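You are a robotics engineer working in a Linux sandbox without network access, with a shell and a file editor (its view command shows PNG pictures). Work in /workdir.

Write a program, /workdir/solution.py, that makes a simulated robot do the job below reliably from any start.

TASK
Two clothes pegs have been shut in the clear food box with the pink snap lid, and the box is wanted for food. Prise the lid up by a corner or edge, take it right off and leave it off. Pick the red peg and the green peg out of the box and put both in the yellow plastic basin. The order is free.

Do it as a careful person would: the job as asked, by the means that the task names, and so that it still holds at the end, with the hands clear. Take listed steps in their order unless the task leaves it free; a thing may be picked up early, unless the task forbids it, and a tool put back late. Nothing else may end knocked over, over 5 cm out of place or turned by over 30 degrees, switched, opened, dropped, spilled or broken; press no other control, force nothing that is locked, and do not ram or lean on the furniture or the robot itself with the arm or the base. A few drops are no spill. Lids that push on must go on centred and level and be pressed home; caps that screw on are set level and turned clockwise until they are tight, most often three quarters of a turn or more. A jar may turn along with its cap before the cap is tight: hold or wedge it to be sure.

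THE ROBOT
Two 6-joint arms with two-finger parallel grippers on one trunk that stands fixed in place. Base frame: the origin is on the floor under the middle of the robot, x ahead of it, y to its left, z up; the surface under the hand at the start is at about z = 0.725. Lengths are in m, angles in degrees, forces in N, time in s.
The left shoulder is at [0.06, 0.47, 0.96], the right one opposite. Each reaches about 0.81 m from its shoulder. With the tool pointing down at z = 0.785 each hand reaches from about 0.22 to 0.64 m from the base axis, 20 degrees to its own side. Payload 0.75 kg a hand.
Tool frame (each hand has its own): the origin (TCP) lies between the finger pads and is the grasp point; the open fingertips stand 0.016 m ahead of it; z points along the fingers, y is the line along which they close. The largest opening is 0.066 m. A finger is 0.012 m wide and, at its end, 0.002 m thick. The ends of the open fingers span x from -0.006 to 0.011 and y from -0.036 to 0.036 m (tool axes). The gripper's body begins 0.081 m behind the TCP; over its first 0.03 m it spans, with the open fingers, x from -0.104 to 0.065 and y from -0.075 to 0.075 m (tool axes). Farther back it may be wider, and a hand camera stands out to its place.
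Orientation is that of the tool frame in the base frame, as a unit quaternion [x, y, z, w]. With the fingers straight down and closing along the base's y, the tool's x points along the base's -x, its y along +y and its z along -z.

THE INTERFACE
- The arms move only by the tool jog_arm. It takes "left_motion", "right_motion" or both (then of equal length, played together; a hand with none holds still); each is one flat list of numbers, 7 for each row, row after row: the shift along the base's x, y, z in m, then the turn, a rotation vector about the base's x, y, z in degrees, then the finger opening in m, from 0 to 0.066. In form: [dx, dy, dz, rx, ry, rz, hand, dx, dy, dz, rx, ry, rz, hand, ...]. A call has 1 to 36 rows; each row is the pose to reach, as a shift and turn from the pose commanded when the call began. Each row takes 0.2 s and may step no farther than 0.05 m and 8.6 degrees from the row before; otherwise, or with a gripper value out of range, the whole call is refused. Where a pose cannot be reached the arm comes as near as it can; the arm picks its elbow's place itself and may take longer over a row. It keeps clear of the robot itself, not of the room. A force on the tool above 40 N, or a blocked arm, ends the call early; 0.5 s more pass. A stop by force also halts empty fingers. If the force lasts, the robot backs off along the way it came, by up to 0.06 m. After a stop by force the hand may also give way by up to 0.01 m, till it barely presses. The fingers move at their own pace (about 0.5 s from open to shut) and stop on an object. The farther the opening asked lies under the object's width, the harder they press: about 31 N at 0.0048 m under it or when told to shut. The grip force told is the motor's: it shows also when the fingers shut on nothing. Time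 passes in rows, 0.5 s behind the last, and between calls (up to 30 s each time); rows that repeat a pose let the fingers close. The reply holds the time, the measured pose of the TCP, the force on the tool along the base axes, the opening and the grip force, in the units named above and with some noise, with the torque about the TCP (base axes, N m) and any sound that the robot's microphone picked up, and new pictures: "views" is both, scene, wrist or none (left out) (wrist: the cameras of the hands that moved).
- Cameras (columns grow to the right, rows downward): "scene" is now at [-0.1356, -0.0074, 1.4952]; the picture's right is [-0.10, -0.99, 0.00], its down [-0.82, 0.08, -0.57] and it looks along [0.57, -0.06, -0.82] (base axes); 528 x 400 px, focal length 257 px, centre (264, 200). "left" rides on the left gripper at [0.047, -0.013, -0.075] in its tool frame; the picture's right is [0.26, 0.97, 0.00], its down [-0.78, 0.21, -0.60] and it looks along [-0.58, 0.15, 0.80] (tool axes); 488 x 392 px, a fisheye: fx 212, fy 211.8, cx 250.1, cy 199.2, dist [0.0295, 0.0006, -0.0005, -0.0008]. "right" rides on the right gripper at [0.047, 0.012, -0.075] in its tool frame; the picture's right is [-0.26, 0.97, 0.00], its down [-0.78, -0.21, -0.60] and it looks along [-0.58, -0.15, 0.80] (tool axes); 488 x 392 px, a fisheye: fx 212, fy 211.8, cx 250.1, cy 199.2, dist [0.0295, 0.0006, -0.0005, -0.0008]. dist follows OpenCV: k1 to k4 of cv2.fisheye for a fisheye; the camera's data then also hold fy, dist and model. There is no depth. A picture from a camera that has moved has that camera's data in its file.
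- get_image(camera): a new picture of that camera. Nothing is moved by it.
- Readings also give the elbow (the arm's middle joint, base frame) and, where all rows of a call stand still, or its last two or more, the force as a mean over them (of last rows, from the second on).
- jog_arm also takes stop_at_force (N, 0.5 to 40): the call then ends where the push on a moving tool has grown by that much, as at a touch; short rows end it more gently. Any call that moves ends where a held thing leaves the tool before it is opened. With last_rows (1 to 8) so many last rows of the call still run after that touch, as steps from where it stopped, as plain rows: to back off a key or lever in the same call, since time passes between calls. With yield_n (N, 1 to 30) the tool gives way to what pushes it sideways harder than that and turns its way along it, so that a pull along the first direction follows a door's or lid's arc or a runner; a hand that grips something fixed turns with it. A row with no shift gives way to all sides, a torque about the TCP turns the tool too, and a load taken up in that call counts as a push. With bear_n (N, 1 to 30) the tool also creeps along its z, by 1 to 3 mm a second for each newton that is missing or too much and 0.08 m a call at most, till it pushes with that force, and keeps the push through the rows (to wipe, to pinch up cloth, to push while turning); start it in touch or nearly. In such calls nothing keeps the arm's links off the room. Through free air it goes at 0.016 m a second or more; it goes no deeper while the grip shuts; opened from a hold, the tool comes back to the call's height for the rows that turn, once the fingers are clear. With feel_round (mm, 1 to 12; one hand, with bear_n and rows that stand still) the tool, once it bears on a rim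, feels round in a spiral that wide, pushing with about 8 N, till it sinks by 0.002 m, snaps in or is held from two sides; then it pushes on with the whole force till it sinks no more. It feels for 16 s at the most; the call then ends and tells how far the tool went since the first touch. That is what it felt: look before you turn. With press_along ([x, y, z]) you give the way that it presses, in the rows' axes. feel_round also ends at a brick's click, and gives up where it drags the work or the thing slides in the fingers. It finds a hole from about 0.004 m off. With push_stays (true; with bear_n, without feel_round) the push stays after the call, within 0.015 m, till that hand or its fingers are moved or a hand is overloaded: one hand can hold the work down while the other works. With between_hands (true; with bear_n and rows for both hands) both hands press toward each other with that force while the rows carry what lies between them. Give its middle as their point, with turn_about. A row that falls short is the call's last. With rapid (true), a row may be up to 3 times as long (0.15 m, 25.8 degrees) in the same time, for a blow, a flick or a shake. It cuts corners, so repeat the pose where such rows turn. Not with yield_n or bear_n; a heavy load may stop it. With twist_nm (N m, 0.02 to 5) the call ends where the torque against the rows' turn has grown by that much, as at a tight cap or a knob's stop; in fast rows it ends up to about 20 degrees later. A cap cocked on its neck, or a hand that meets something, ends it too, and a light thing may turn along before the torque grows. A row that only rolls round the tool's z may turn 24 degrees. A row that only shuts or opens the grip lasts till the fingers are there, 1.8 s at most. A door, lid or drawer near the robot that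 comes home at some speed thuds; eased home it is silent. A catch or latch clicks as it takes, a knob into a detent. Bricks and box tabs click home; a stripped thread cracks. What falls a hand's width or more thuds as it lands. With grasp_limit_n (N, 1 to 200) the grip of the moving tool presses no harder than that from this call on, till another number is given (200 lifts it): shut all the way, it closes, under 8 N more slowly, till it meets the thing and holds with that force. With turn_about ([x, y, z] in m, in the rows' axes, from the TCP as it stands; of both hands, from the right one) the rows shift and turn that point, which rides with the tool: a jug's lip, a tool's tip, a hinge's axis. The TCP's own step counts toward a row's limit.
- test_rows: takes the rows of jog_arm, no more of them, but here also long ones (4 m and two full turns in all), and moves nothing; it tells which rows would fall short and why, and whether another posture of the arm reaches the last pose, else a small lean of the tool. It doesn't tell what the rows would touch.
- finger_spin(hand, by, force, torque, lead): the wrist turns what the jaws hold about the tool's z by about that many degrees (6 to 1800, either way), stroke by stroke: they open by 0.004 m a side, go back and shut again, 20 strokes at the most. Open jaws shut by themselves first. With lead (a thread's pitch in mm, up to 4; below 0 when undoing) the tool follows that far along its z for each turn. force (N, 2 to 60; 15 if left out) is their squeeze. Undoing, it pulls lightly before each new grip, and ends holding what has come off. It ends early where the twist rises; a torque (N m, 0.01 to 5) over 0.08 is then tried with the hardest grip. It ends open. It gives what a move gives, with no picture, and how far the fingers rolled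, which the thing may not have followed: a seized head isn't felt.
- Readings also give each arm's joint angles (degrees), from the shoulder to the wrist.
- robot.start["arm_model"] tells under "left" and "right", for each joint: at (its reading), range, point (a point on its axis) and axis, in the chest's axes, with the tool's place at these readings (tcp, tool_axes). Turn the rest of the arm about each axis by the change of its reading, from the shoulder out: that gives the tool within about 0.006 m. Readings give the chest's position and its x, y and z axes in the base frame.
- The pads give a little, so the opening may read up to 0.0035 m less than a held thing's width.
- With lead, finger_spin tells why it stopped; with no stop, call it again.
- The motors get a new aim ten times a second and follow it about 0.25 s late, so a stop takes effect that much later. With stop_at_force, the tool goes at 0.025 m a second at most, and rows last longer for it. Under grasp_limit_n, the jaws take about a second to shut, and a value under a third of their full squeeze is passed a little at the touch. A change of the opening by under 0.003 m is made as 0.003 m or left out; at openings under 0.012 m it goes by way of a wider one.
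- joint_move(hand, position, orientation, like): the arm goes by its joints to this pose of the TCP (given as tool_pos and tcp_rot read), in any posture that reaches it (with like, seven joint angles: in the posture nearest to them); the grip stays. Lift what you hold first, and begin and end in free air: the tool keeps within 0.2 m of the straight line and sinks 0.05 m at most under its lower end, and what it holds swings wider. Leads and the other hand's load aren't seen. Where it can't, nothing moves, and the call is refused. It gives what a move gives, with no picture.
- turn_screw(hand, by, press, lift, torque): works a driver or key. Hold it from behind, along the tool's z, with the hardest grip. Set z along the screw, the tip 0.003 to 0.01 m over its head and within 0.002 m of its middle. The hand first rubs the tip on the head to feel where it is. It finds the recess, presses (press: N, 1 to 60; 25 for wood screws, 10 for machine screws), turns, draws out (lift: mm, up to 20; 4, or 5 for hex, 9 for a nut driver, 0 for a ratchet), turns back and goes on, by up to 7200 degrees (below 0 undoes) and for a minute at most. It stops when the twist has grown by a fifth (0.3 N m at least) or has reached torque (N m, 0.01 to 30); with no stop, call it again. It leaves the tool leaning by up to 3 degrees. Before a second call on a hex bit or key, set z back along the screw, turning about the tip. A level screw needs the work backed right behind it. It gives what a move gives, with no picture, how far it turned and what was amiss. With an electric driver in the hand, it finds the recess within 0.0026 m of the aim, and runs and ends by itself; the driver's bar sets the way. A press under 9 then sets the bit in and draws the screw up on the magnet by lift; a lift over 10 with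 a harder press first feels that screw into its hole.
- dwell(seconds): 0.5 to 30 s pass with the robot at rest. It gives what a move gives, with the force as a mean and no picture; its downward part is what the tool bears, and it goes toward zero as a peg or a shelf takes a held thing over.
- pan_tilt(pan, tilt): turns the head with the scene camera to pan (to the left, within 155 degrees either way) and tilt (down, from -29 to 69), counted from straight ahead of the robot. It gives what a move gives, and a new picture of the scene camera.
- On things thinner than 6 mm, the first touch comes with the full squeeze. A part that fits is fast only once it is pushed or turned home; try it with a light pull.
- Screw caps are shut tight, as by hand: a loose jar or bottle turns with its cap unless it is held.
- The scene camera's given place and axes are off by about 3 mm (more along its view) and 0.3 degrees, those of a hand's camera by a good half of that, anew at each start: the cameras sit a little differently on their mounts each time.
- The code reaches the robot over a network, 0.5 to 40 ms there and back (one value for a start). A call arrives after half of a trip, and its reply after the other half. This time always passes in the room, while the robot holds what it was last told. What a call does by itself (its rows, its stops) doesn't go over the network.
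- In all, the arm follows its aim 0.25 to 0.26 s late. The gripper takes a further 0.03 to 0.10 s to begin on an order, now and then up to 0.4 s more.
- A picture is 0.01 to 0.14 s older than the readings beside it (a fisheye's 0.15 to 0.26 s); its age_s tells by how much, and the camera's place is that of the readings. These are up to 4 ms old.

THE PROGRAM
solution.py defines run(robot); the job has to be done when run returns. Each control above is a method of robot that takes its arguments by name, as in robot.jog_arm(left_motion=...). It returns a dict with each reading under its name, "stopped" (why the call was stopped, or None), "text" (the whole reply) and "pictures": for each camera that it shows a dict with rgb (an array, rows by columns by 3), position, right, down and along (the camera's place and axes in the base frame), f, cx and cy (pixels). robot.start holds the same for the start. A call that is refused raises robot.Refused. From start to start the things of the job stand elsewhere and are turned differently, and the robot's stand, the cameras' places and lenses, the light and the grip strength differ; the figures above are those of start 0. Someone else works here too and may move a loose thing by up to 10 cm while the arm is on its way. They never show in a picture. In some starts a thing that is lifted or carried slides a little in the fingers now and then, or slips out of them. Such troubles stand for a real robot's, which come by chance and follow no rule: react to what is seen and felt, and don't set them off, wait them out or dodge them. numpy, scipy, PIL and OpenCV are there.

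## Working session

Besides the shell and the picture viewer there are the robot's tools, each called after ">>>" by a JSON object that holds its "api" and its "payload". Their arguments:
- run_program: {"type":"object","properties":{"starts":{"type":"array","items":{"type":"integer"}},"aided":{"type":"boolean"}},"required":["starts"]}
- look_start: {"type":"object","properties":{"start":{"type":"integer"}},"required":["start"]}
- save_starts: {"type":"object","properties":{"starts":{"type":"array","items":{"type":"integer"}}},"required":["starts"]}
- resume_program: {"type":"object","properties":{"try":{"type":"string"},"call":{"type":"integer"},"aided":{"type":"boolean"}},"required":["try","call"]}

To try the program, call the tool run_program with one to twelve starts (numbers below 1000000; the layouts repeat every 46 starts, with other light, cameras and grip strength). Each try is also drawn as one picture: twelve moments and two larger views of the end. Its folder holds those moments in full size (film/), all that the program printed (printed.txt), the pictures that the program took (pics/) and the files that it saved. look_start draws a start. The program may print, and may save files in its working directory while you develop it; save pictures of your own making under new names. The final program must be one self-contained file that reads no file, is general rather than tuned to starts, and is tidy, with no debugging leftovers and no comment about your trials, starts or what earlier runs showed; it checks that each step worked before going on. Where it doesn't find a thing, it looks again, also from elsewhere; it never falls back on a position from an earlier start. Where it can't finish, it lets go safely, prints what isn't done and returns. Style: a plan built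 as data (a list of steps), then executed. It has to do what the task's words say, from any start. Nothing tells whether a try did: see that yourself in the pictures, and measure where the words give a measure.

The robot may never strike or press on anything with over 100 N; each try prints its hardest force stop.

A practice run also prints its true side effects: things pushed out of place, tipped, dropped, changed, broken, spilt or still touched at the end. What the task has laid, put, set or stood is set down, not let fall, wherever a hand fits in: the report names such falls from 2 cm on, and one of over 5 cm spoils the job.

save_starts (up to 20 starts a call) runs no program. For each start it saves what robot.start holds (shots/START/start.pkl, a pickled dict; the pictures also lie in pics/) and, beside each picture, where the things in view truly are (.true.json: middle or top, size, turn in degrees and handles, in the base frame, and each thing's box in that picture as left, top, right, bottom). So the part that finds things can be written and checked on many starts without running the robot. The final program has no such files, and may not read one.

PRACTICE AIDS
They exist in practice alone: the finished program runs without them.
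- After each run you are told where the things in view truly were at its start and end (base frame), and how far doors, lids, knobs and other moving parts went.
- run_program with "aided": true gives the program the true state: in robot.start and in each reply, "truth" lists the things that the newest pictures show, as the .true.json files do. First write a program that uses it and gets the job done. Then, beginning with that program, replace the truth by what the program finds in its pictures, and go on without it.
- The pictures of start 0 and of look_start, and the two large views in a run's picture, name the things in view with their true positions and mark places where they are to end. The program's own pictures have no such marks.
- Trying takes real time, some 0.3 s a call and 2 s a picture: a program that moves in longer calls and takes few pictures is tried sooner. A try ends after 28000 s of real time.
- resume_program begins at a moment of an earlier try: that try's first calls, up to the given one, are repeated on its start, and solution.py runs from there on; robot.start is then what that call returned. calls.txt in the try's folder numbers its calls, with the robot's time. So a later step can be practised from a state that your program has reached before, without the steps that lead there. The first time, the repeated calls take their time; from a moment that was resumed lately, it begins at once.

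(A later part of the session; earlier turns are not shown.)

View /workdir/runs/098_start326/film.png

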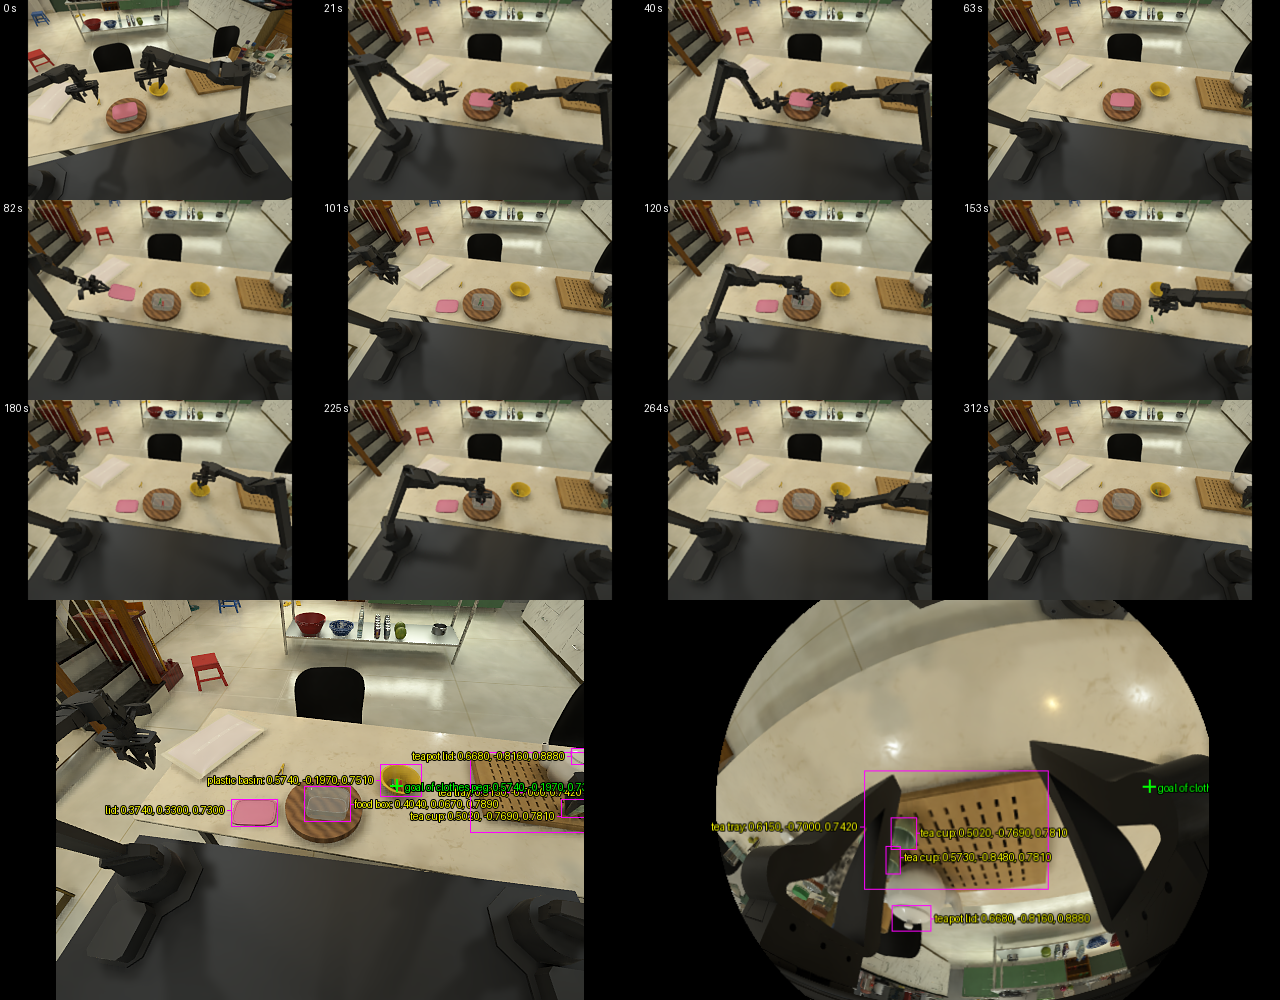

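View /workdir/runs/098_start328/film.png

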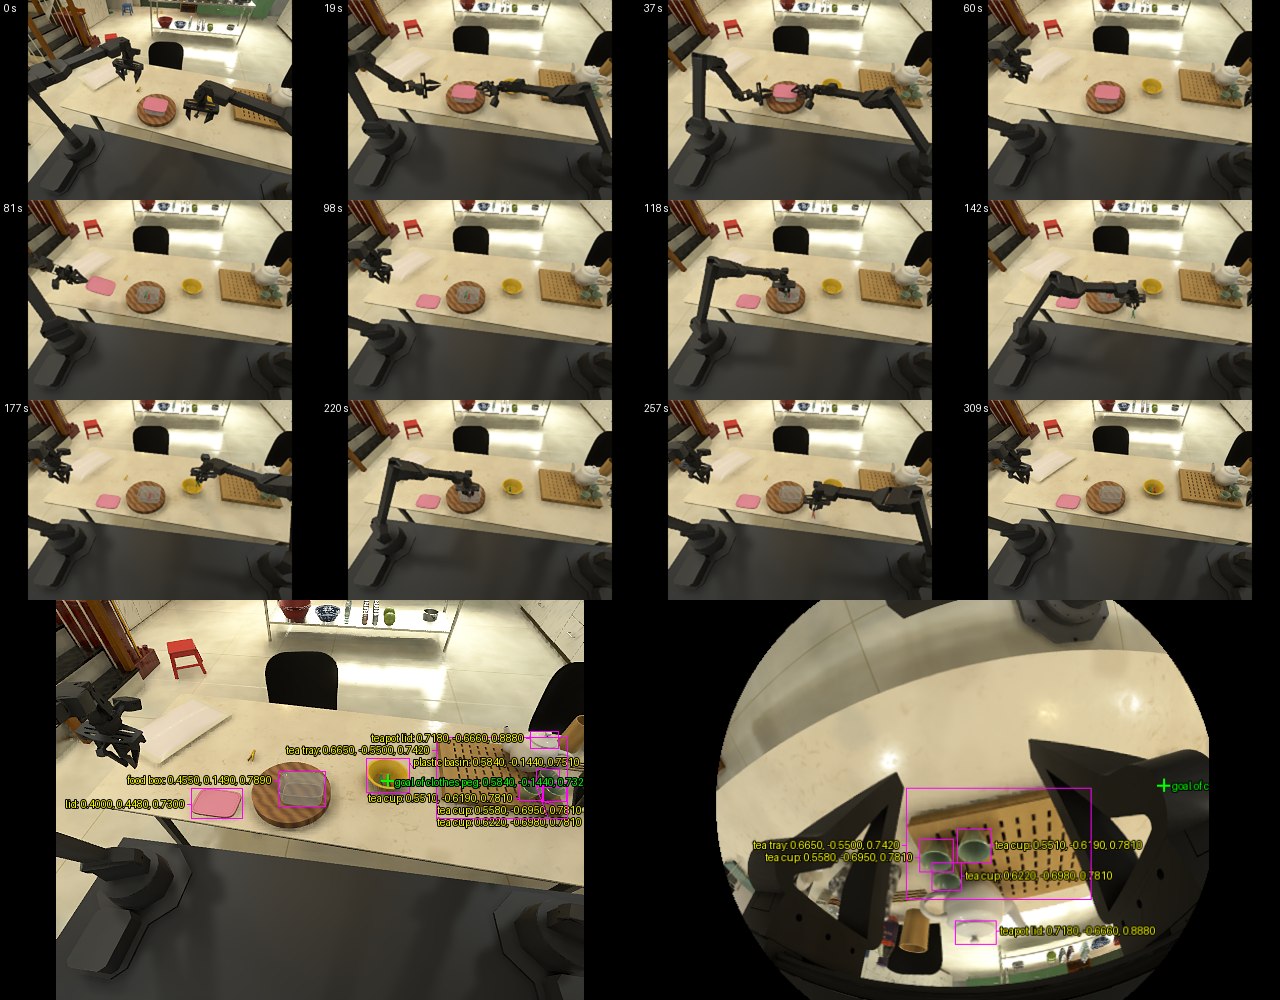

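View /workdir/runs/098_start331/film.png

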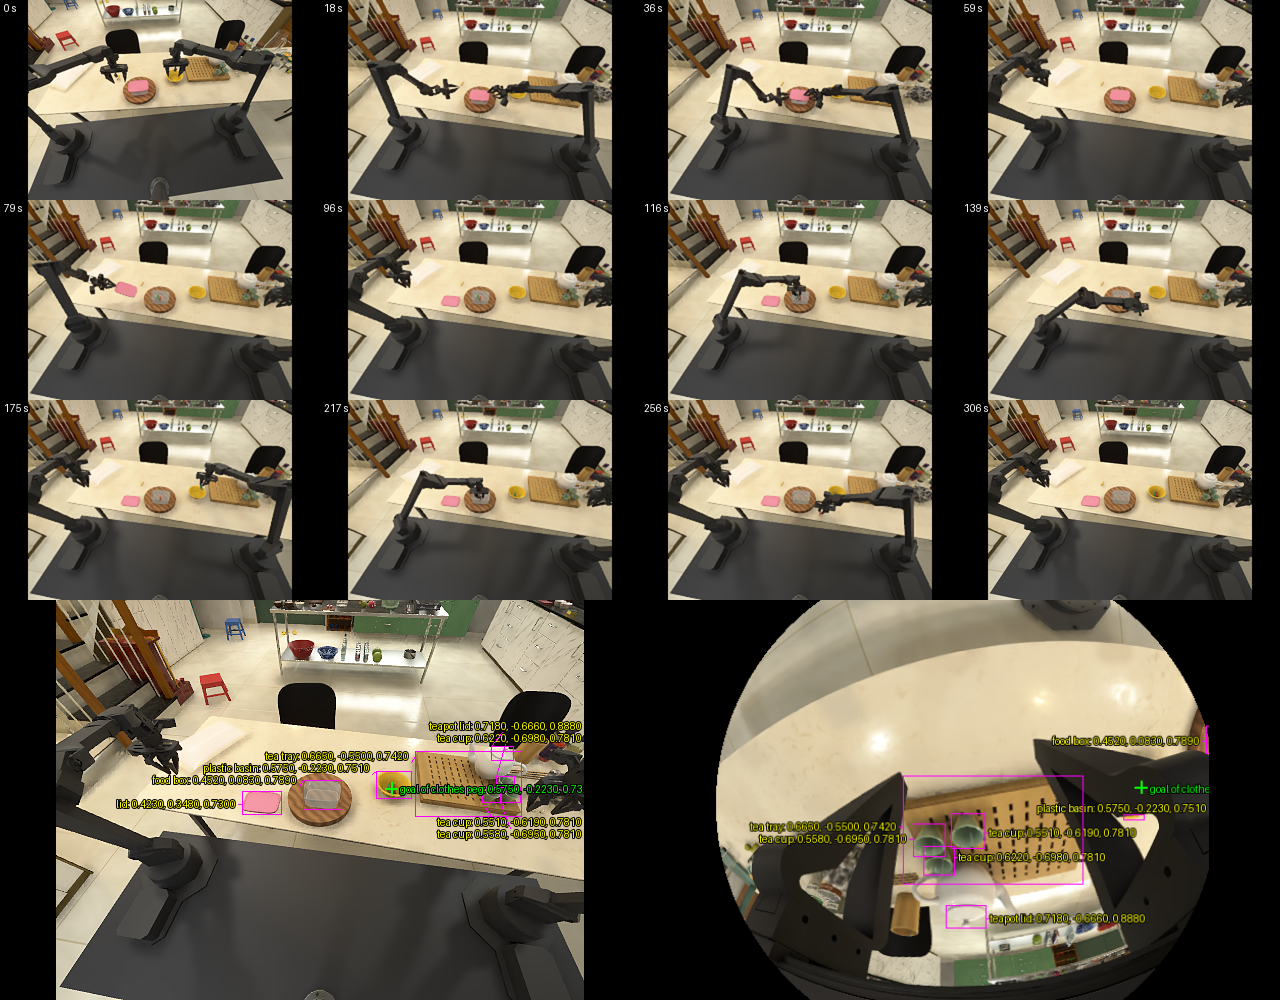

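```bash
cd /workdir; for s in 326 328 331; do ls runs/098_start$s | tr '\n' ' '; ls runs/098_start$s/pics | grep png | tail -6 | tr '\n' ' '; echo; done; sed -n 330,760p solution.py
```

```text
calls.txt film film.png pics printed.txt solution.py 236_right.png 239_right.png 254_right.png 258_right.png 279_right.png 284_right.png 
calls.txt film film.png pics printed.txt solution.py 242_right.png 246_right.png 262_right.png 266_right.png 282_right.png 288_right.png 
calls.txt film film.png pics printed.txt solution.py 236_right.png 241_right.png 254_right.png 258_right.png 279_right.png 285_right.png 
        labels = cv2.connectedComponents(cv2.morphologyEx(bare.astype(np.uint8), cv2.MORPH_OPEN, disc(1)))[1]
        table = bare & (np.bincount(labels[around], minlength=labels.max() + 1) > 30)[labels]
        self.room = distance_transform_edt(np.pad(table, 1))[1:-1, 1:-1] * self.CELL

    def room_at(self, points):
        cells = (np.atleast_2d(points)[:, :2] - self.corner) / self.CELL
        return map_coordinates(self.room, cells.T, order=1)


# ---------------------------------------------------------------------- arms

TIP = np.array([0.003, 0.0, 0.016])  # midway between the fingertips, in the tool frame
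HAND_CORNERS = np.array([(-0.104, 0, -0.1), (0, 0.075, -0.1), (0, -0.075, -0.1)])
STAND_X, STAND_Z = 0.232, 0.83  # the hand's corners must stay ahead of the robot's stand or above it
WIDEST = 0.066
BEST_LEAN = 12  # keeps the backs of the fingers off the box's far wall
CLEAR_Z = LID_Z + 0.13  # at this height a hand in any orientation clears the things of the job


class Chain:
    """Joint model of one arm: turret, shoulder, elbow and a roll-pitch-roll wrist."""

    JOINTS = [0, 1, 3, 4, 5, 6]
    STIFFNESS = np.array([250, 180, 330, 400, 400, 400])  # N m per radian
    # By friction the first three joints trail their commands: so far turning back, so far turning on.
    PLAY = np.array([[-0.15, -2.25, -0.65], [0.15, -0.2, 0.05]])

    def __init__(self, start, side):
        model = start["arm_model"][side]
        chest = Pose(np.array(start["chest position"]), np.array(start["chest axes"]).T)
        self.zero, self.limits = (np.array(model[key])[self.JOINTS] for key in ("at", "range"))
        self.points = chest.at(np.array(model["point"])[self.JOINTS])
        self.axes = [unit(chest.rotation @ model["axis"][k]) for k in self.JOINTS]
        self.tool = Pose(chest.at(model["tcp"]), turn(rotvec_of(chest.rotation @ np.array(model["tool_axes"]).T)))
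        self.shoulder, elbow, wrist = self.points[[1, 2, 4]]
        self.upper, self.fore = elbow - self.shoulder, wrist - elbow
        self.hand_length = np.linalg.norm(self.tool.position - wrist)

    def displacement(self, angles):
        moved = Pose(np.zeros(3), LEVEL)
        for angle, zero, point, axis in zip(angles, self.zero, self.points, self.axes):
            spin = turn((angle - zero) * axis)
            moved = Pose(moved.at(point - spin @ point), moved.rotation @ spin)
        return moved

    def pose(self, angles):
        return self.displacement(angles).carry(self.tool)

    def arm_angles(self, tool):
        """Angles of the first three joints, which bring the wrist to its place."""
        span = tool.at([0, 0, -self.hand_length]) - self.shoulder
        length, upper, fore = (np.linalg.norm(v) for v in (span, self.upper, self.fore))
        lift, dip = (np.degrees(np.arccos(np.clip((a * a + length * length - b * b) / (2 * a * length), -1, 1)))
                     for a, b in ((upper, fore), (fore, upper)))
        return self.zero[:3] + [(bearing(span) - bearing(self.upper + self.fore)) * self.axes[0][2],
                                elevation(self.upper) - elevation(span) - lift,
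                                lift + dip - elevation(self.upper) + elevation(self.fore)]

    def posture(self, tool, bend):
        """Joint angles with the wrist bent down (1) or up (-1), or None near a limit or a singularity."""
        length = np.linalg.norm(tool.at([0, 0, -self.hand_length]) - self.shoulder)
        if not 0.15 < length < np.linalg.norm(self.upper) + np.linalg.norm(self.fore) - 0.02:
            return None
        arm = self.arm_angles(tool)
        straight, carried = self.pose([*arm, 0, 0, 0]).rotation, self.displacement(arm).rotation
        forearm = frame(straight[:, 2], carried @ self.axes[2])
        wrist = forearm.T @ tool.rotation @ straight.T @ forearm
        angles = np.r_[arm, np.degrees([
            np.arctan2(*bend * wrist[:2, 2] * [1, -1]) * np.sign(carried @ self.axes[3] @ forearm[:, 2]),
            np.arccos(np.clip(wrist[2, 2], -1, 1)) * bend,
            np.arctan2(*bend * wrist[2, :2]) * np.sign(self.axes[5] @ self.tool.rotation[:, 2])])]
        margin = np.minimum(angles - self.limits[:, 0], self.limits[:, 1] - angles)
        return angles if (margin > [5, 4, 5, 8, 5, 15]).all() and abs(angles[4]) > 15 else None

    def swung(self, tool, change):
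        """Where a tool pose goes when the first three joints turn by so much."""
        angles = self.arm_angles(tool)
        return self.displacement(angles + change).carry(self.displacement(angles).inverse().carry(tool))

    def move(self, angles, change):
        return self.pose(angles).move_to(self.pose(angles + change))

    def levers(self, angles):
        """For each joint, the torque that it takes per unit of force and of torque at the tool."""
        return np.array([self.move(angles, nudge) for nudge in 0.01 * np.eye(6)]) * np.repeat([np.degrees(100), 100], 3)


def tool_pose(point, rotation, tip=TIP):
    return Pose(np.asarray(point) - rotation @ tip, rotation)


def raised(tool, height):
    return Pose(tool.position + height * UP, tool.rotation)


def hover(tool, height):
    """A tool pose drawn back along the fingers."""
    return Pose(tool.at([0, 0, -height]), tool.rotation)


class Arm:
    def __init__(self, job, side):
        self.job, self.side = job, side
        self.chain = Chain(job.robot.start, side)
        self.opening = WIDEST
        self.play = Chain.PLAY.mean(axis=0)
        self.load = None  # the name of what the fingers hold
        self.held = None  # the pose of a held peg in the tool frame
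        self.sag = 0.012  # how much higher the fingertips read than they are
        self.doubt = 0.05  # a thing seen farther than this from where the head saw it is taken to have been moved
        self.mirror = np.array([1, np.sign(self.chain.shoulder[1]), 1])
        self.rest = self.chain.shoulder + self.mirror * [0.26, 0.1, 0.03]

    def read(self, name):
        return self.job.reply[f"{self.side}_{name}"]

    @property
    def tool(self):
        return Pose(np.array(self.read("tool_pos")), Rotation.from_quat(self.read("tcp_rot")).as_matrix())

    @property
    def tip(self):
        return self.tool.at(TIP)

    @property
    def angles(self):
        return np.array(self.read("joint angles"))[Chain.JOINTS]

    @property
    def efforts(self):
        """The joints' torques beyond those that bear the arm."""
        return -self.chain.levers(self.angles) @ np.r_[self.read("wrist_force"), self.read("torque")]

    def can_reach(self, *tools, bend=1):
        x, _, z = np.vstack([tool.at(HAND_CORNERS) for tool in tools]).T
        clear = ((x > STAND_X) | (z > STAND_Z)).all()
        return clear and all(self.chain.posture(tool, bend) is not None for tool in tools)

    def command(self, control, aimed, **arguments):
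        """Make a call that aims the first three joints at these angles, and note how far they trail."""
        self.play = Chain.PLAY[1] * [0, 1, 0]  # as it is left if the call ends in a stop
        self.job.call(control, **arguments)
        self.play = np.clip(aimed - self.chain.arm_angles(self.tool), *Chain.PLAY)

    def motion(self, moves):
        return {f"{self.side}_motion": np.ravel([[*move, self.opening] for move in moves]).tolist()}

    def play_rows(self, moves, aimed):
        self.command("jog_arm", aimed, **self.motion(moves))

    def jog(self, move, pace=0.035, hold=0, uptake=1):
        """Shift and turn the command, after taking up the play of the joints that have to reverse."""
        start, end = self.tool, self.tool.moved(move)
        change = self.chain.arm_angles(end) - self.chain.arm_angles(start)
        play = self.play + uptake * np.select([change < -0.12, change > 0.12], Chain.PLAY - self.play)
        first, last = (start.move_to(self.chain.swung(tool, play - self.play)) for tool in (start, end))
        count = int(min(32, 1 + max(np.linalg.norm(move[:3]) / pace, np.linalg.norm(move[3:]) / 7)))
        self.play_rows([*np.linspace(first, last, count + 1), *[last] * hold], self.chain.arm_angles(end) + play)

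    def reach(self, tool, tries=1, near=0.0015, **style):
        """Command what is missing to the pose, again and again: the soft joints stop short of a command."""
        for _ in range(tries):
            self.jog(self.tool.move_to(tool), **style)
            missing = tool.at(TIP) - self.tip
            if missing[2] < -0.02:
                raise Setback(f"something is under the {self.side} hand")
            if np.linalg.norm(missing) < near:
                break

    def slide(self, shift, **style):
        self.reach(Pose(self.tool.position + shift, self.tool.rotation), **style)

    def sink(self, tool):
        """Lower the hand to a pose, at last in small steps, till it touches down; tells whether it did."""
        self.reach(raised(tool, 0.009), pace=0.006)
        lags = [0]
        while self.tool.position[2] > tool.position[2] - 0.03:
            goal = self.tool.position[2] - 0.004
            self.slide(-0.004 * UP)
            lags.append(self.tool.position[2] - goal)
            if sum(lags[-2:]) > 0.005:
                self.slide(sum(lags[-3:]) * UP, uptake=0.3)  # eases the pressure without lifting
                return True
        return False

    def rise(self, height):
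        """Leave a touch straight upward, so that nothing is dragged along, then draw back along the fingers."""
        self.slide(0.025 * UP, tries=2, near=0.012, pace=0.008)
        self.reach(hover(self.tool, height - 0.025), tries=2, near=0.015, pace=0.015)

    def overhead(self, tool, bend):
        """A pose at the clear height over this one, drawn in as far as the arm's length asks."""
        inward = unit((self.chain.shoulder - tool.position) * [1, 1, 0])
        high = raised(tool, max(0, CLEAR_Z - tool.position[2]))
        poses = [Pose(high.position + draw * inward, tool.rotation) for draw in np.arange(0, 0.13, 0.02)]
        return next((pose for pose in poses if self.can_reach(pose, bend=bend)), poses[0])

    def swing(self, tool, bend):
        posture = self.chain.posture(tool, bend)
        if posture is None:
            raise Setback(f"the {self.side} arm does not reach there")
        self.command("joint_move", posture[:3], hand=self.side, position=tool.position.tolist(),
                     orientation=Rotation.from_matrix(tool.rotation).as_quat().tolist(),
                     like=np.insert(posture, 2, 0).tolist())

    def travel(self, tool, bend=1):
        """Go to a pose in free air by way of the clear height, in two legs if there is no direct way."""
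        if self.tool.position[2] < CLEAR_Z - 0.03:
            self.reach(self.overhead(self.tool, np.sign(self.angles[4])))
        high = self.overhead(tool, bend)
        try:
            self.swing(high, bend)
        except Refusal:
            halfway = np.r_[(self.tool.position + high.position)[:2] / 2, CLEAR_Z + 0.04]
            self.swing(Pose(halfway, aim(bearing(halfway - self.chain.shoulder), 60)), 1)
            self.swing(high, bend)
        self.reach(tool, tries=2, near=0.008)

    def park(self):
        if apart(self.tool.position, self.rest) > 0.05:
            self.travel(Pose(self.rest, aim(0, 90)))

    def grip(self, opening):
        self.opening = opening
        self.jog(STILL, hold=2)

    def holds(self, least, most):
        return self.opening == 0 and least < self.read("opening") < most

    def upright(self, point, headings, most_lean):
        """An orientation with the fingers down on a point, at the first heading that the wrist can roll to.

        The hand leans toward the shoulder as far as it takes to keep the elbow bent:
        in a stretched arm the joints' friction reads as a large force.  It leans less to its sides,
        so that both fingertips come down.
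        """
        for heading in headings:
            away = (point - self.chain.shoulder) @ turn(heading * UP) * [1, 0.5, 0]
            for lean in [*range(BEST_LEAN, most_lean + 1, 3), *range(BEST_LEAN - 3, -7, -3)]:
                tool = tool_pose(point, turn(heading * UP) @ turn(lean * unit(np.cross(away, UP))) @ aim(0, 90))
                posture = self.chain.posture(tool, 1)
                if (posture is not None and posture[2] > 72 - 0.6 * lean and abs(posture[5] - self.angles[5]) < 170
                        and self.can_reach(hover(tool, -0.02), hover(tool, 0.12))):
                    return tool.rotation
        return None

    def look(self):
        self.jog(STILL)
        picture = self.job.picture("get_image", self.side, camera=self.side)
        finger = FINGER + [0, self.read("opening") / 2, 0]
        picture.hide([self.tool.at(finger * [1, side, 1]) for side in (-1, 1)])
        if self.load in PEGS:
            picture.hide([self.tool.at(self.held.at(np.vstack(PEG_BODIES)))])
        return picture

    def see(self, picture, shape, expected, spread, within):
        pose = find(picture, shape, expected, spread, within)
        if pose is None:
            self.doubt = min(self.doubt + 0.02, 0.09)  # it may be this arm's readings that are off
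            raise Setback(f"the {self.side} hand does not see the {shape.name} where it was")
        return pose


# ----------------------------------------------------------------------- job

HEAD_VIEWS = [(8, 52), (-20, 48), (30, 48), (0, 64)]  # pan and tilt
HEAD_SPREAD = (30, 30, 4, 3, 3, 15)  # how far off a guess may be, in millimetres and degrees
LOOSE_SPREAD = (50, 50, 40, 10, 10, 30)
HAND_SPREAD = (30, 30, 30, 6, 6, 10)
CLOSE_SPREAD = (8, 8, 8, 2, 2, 4)
BASIN_SPREAD = (30, 30, 20, 2, 2, 1)
PEG_SPREAD = (30, 30, 30, 1.5, 1.5, 30)


class Job:
    """The robot, its last readings and what is known of the things."""

    def __init__(self, robot):
        self.robot, self.reply = robot, robot.start
        self.gains = {name: white_balance(data["rgb"]) for name, data in robot.start["pictures"].items()}
        self.arms = self.left, self.right = Arm(self, "left"), Arm(self, "right")
        self.box = self.lid = self.basin = self.table = None
        self.lid_state = "shut"  # then "loose", then "lifted"
        self.prise_count = 0
        self.pinch_missed = False
        self.handled = False  # whether the hands have been at the box since the last survey
        self.upset = STILL.copy()  # how far they have moved it in all
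        self.pegs = {}  # where each was last seen or let go
        self.missed = {colour: [] for colour in PEGS}  # places where it has since been sought in vain

    def send(self, control, **arguments):
        """Make a call and listen for the lid."""
        try:
            reply = getattr(self.robot, control)(**arguments)
        except self.robot.Refused as refusal:
            raise Refusal(f"{control} was refused: {refusal}") from None
        heard = str(reply.get("heard"))
        if self.lid_state == "shut" and "pop" in heard:
            self.lid_state = "loose"
        elif "snap" in heard and (self.lid_state == "loose" or self.left.load == "lid"):
            self.lid_state = "shut"
        return reply

    def call(self, control, **arguments):
        self.reply = self.send(control, **arguments)
        if self.reply["stopped"]:
            raise Setback(self.reply["stopped"])

    def picture(self, control, name, **arguments):
        return Picture(self.send(control, **arguments)["pictures"][name], self.gains[name])

    def head_views(self):
        for arm in self.arms:
            arm.park()
        for pan, tilt in HEAD_VIEWS:
            yield self.picture("pan_tilt", "scene", pan=pan, tilt=tilt)

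    def jog_both(self, aims, changes):
        """Change the aims of the joints of both arms at once."""
        left, right = (arm.motion([arm.chain.move(angles, share * change) for share in (0.35, 0.7, 1, 1, 1)])
                       for arm, angles, change in zip(self.arms, aims, changes))
        self.call("jog_arm", **left, **right)


def survey(job):
    """Find the lid, the basin and the bare table with the head camera."""
    middle = np.array([0.5, 0.0, 0.0])
    on_box = job.lid_state != "lifted"
    height, spread = (LID_Z, HEAD_SPREAD) if on_box else (BASIN_RIM_Z, LOOSE_SPREAD)
    lid = basin = None
    for picture in job.head_views():
        basin = basin or find(picture, BASIN, Pose(middle + BASIN_RIM_Z * UP, LEVEL), HEAD_SPREAD, 0.6)
        lid = lid or find(picture, LID, Pose(middle + height * UP, LEVEL), spread, 0.9)
        if basin and lid:
            if on_box:
                job.upset += job.box.move_to(lid.levelled()) if job.handled else STILL
                job.box, job.handled = lid.levelled(), False
            job.lid, job.basin, job.table = lid, basin, TableMap(picture, job.box.position)
            return
    raise Setback("the lid and the basin are not both in sight")


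# ------------------------------------------------------------------- the lid
# Places are given in the lid's frame, whose y axis runs along the box toward the left hand.
# They are those of the left hand; the right hand takes their mirror image.

# A way to hold the hand and its fingers, the point of them that is aimed, and the bend of the wrist.
Touch = namedtuple("Touch", "rotation opening tip bend", defaults=(TIP, 1))


def backing(slant, pitch):
    """The wide open hand with the edge of its lower pad flat against the end wall."""
    fingers = aim(slant - 90, pitch)[:, 2]
    rotation = frame(fingers, np.cross(fingers, [0, 1, 0]))
    return Touch(rotation, WIDEST, np.array([0.004, -WIDEST / 2 * np.sign(rotation[2, 1]), 0.016]))


def prising(slant, pitch):
    """The hand with the corner of its lower pad on the end wall; the fingers' shells would slide there."""
    fingers = aim(slant - 90, pitch)[:, 2]
    rotation = frame(fingers, np.array([0, 1, -0.1])) @ turn(-3 * UP)
    return Touch(rotation, 0.008, np.array([-0.001, 0, 0.016]), -1)


BACKINGS = [backing(slant, pitch) for pitch in (36, 32, 28) for slant in (10, 5, 0, 20, 30, 40)]
BACK_PATH = [(-0.02, 0.12, 0.07), (0, 0.10, 0.01), (0, 0.086, -0.027), (0, 0.0735, -0.027)]
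PRISES = [prising(slant, 14) for slant in (32, 25, 18, 40, 48)]
PRISE_PATH = [(-0.01, 0.14, 0.075), (0, 0.11, 0.048), (0.003, 0.094, -0.017), (0.003, 0.0755, -0.017)]
PUSHES = [*(Touch(aim(-90, pitch, roll), 0.036) for roll in (180, 0) for pitch in (55, 62, 48, 68)),
          *BACKINGS, *(Touch(aim(-90, pitch, roll), 0.036) for pitch in (76, 84) for roll in (0, 180))]
PINCHES = [Touch(aim(-90, 10, roll), 0.032) for roll in (90, 270)]
PINCH_PATH = [(0, 0.13, 0.06), (0, 0.10, 0.004), (0, 0.071, 0.004)]
WALLS = (0.060, 0.078)  # how far the long walls and the end walls are from the middle
LATER_SHOVE = np.array([0.008, -0.014, 0])  # taking the lid and the pegs moves the light box by about this much
CLAMP_FORCE = 26
# The share of its load that each joint of each arm is to bear; friction bears the rest.
CLAMP_SHARES = np.array([[1, 1, 0.9, 1, 1, 1], [1, 1.2, 0.65, 1, 1, 1]])
LAY_PATH = [(0.06, 22), (0.04, 30), (0.022, 38), (0.012, 44)]  # height of the fingertips, pitch


class Route(namedtuple("Route", "arm touch path")):
    """The places that a hand passes on its way to the box."""

    def pose(self, lid, stage):
        mirror = self.arm.mirror
        rotation = lid.rotation @ (self.touch.rotation * np.outer(mirror, mirror))
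        return tool_pose(lid.at(mirror * self.path[stage]), rotation, mirror * self.touch.tip)

    def begin(self, lid):
        self.arm.opening = self.touch.opening
        self.arm.travel(self.pose(lid, 0), self.touch.bend)

    def sight(self, expected):
        """Where the hand sees the lid from the start of the route, if need be from higher up.

        The fingers may hide much of a lid that is far off, so the hand then moves over and looks anew.
        """
        arm = self.arm
        lid = find(arm.look(), LID, expected, HAND_SPREAD, arm.doubt)
        if lid is None:
            arm.slide(0.04 * UP)
            lid = see_lid(arm, expected, HAND_SPREAD, arm.doubt)
        elif np.linalg.norm(lid.position - expected.position) < 0.035:
            return lid
        arm.reach(self.pose(lid, 0), tries=2, near=0.005)
        return see_lid(arm, lid, HAND_SPREAD, 0.04)


def route_to(arm, lid, touches, path):
    """The route with the first of the touches that the arm reaches, or None."""
    for touch in touches:
        route = Route(arm, touch, path)
        poses = [route.pose(lid, stage) for stage in range(len(path))]
        if arm.can_reach(arm.overhead(poses[0], touch.bend), *poses, bend=touch.bend):
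            return route
    return None


def need_route(arm, lid, touches, path):
    route = route_to(arm, lid, touches, path)
    if route is None:
        raise Setback(f"the {arm.side} hand does not reach the box")
    return route


def see_lid(arm, expected, spread, within):
    return arm.see(arm.look(), LID, expected, spread, within)


def squared(job, lid):
    """A pose of the lid, turned back toward the way the box stood before the hands turned it."""
```

```bash
cd /workdir && ls runs/098_start326/film runs/098_start326/pics | head -80 | tr '\n' ' '; cat > dev/endcrop.py <<'EOF'
import sys,glob,json,os
import numpy as np, cv2
from PIL import Image, ImageDraw
run=sys.argv[1]
tiles=[]
for d in sorted(glob.glob(f'runs/{run}_start*')):
    fs=sorted(glob.glob(d+'/film/*.png')+glob.glob(d+'/film/*.jpg'))
    fs=[f for f in fs if os.path.basename(f)[0].isdigit()]
    im=np.array(Image.open(fs[-1]).convert('RGB')).astype(float)
    s=cv2.GaussianBlur(im,(0,0),0.8)+5
    r=np.log(s[...,0]/s[...,1]);b=np.log(s[...,2]/s[...,1])
    m=((b<-0.9)&(r>0)&(r<0.35)&(s[...,1]>110)).astype(np.uint8)
    m[:100]=0;m[300:]=0;m[:,:150]=0;m[:,420:]=0
    n,l,st,c=cv2.connectedComponentsWithStats(m)
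    k=1+np.argmax(st[1:,4]);x,y=c[k]
    t=Image.open(fs[-1]).convert('RGB').crop((int(x)-30,int(y)-26,int(x)+30,int(y)+26)).resize((300,260),Image.BICUBIC)
    ImageDraw.Draw(t).text((3,3),d.split('start')[1]+' '+os.path.basename(fs[-1]),fill=(0,0,255))
    tiles.append(t)
W=Image.new('RGB',(1200,260*((len(tiles)+3)//4)))
for i,t in enumerate(tiles): W.paste(t,(300*(i%4),260*(i//4)))
W.save('/tmp/end.png')
EOF
python3 dev/endcrop.py 098
```

```text
runs/098_start326/film: 00_0s.png 01_21s.png 02_40s.png 03_63s.png 04_82s.png 05_101s.png 06_120s.png 07_153s.png 08_180s.png 09_225s.png 10_264s.png 11_312s.png  runs/098_start326/pics: 000_left.json 000_left.png 000_right.json 000_right.png 000_scene.json 000_scene.png 006_scene.json 006_scene.png 013_right.json 013_right.png 016_right.json 016_right.png 021_left.json 021_left.png 024_left.json 024_left.png 054_scene.json 054_scene.png 058_left.json 058_left.png 062_left.json 062_left.png 070_left.json 070_left.png 087_scene.json 087_scene.png 091_left.json 091_left.png 095_left.json 095_left.png 099_left.json 099_left.png 136_right.json 136_right.png 139_right.json 139_right.png 143_right.json 143_right.png 158_right.json 158_right.png 163_right.json 163_right.png 180_right.json 180_right.png 188_left.json 188_left.png 193_left.json 193_left.png 198_left.json 198_left.png 231_right.json 231_right.png 236_right.json 236_right.png 239_right.json 239_right.png 254_right.json 254_right.png 258_right.json 258_right.png 279_right.json 279_right.png 284_right.json 284_right.png 
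```

View /tmp/end.png

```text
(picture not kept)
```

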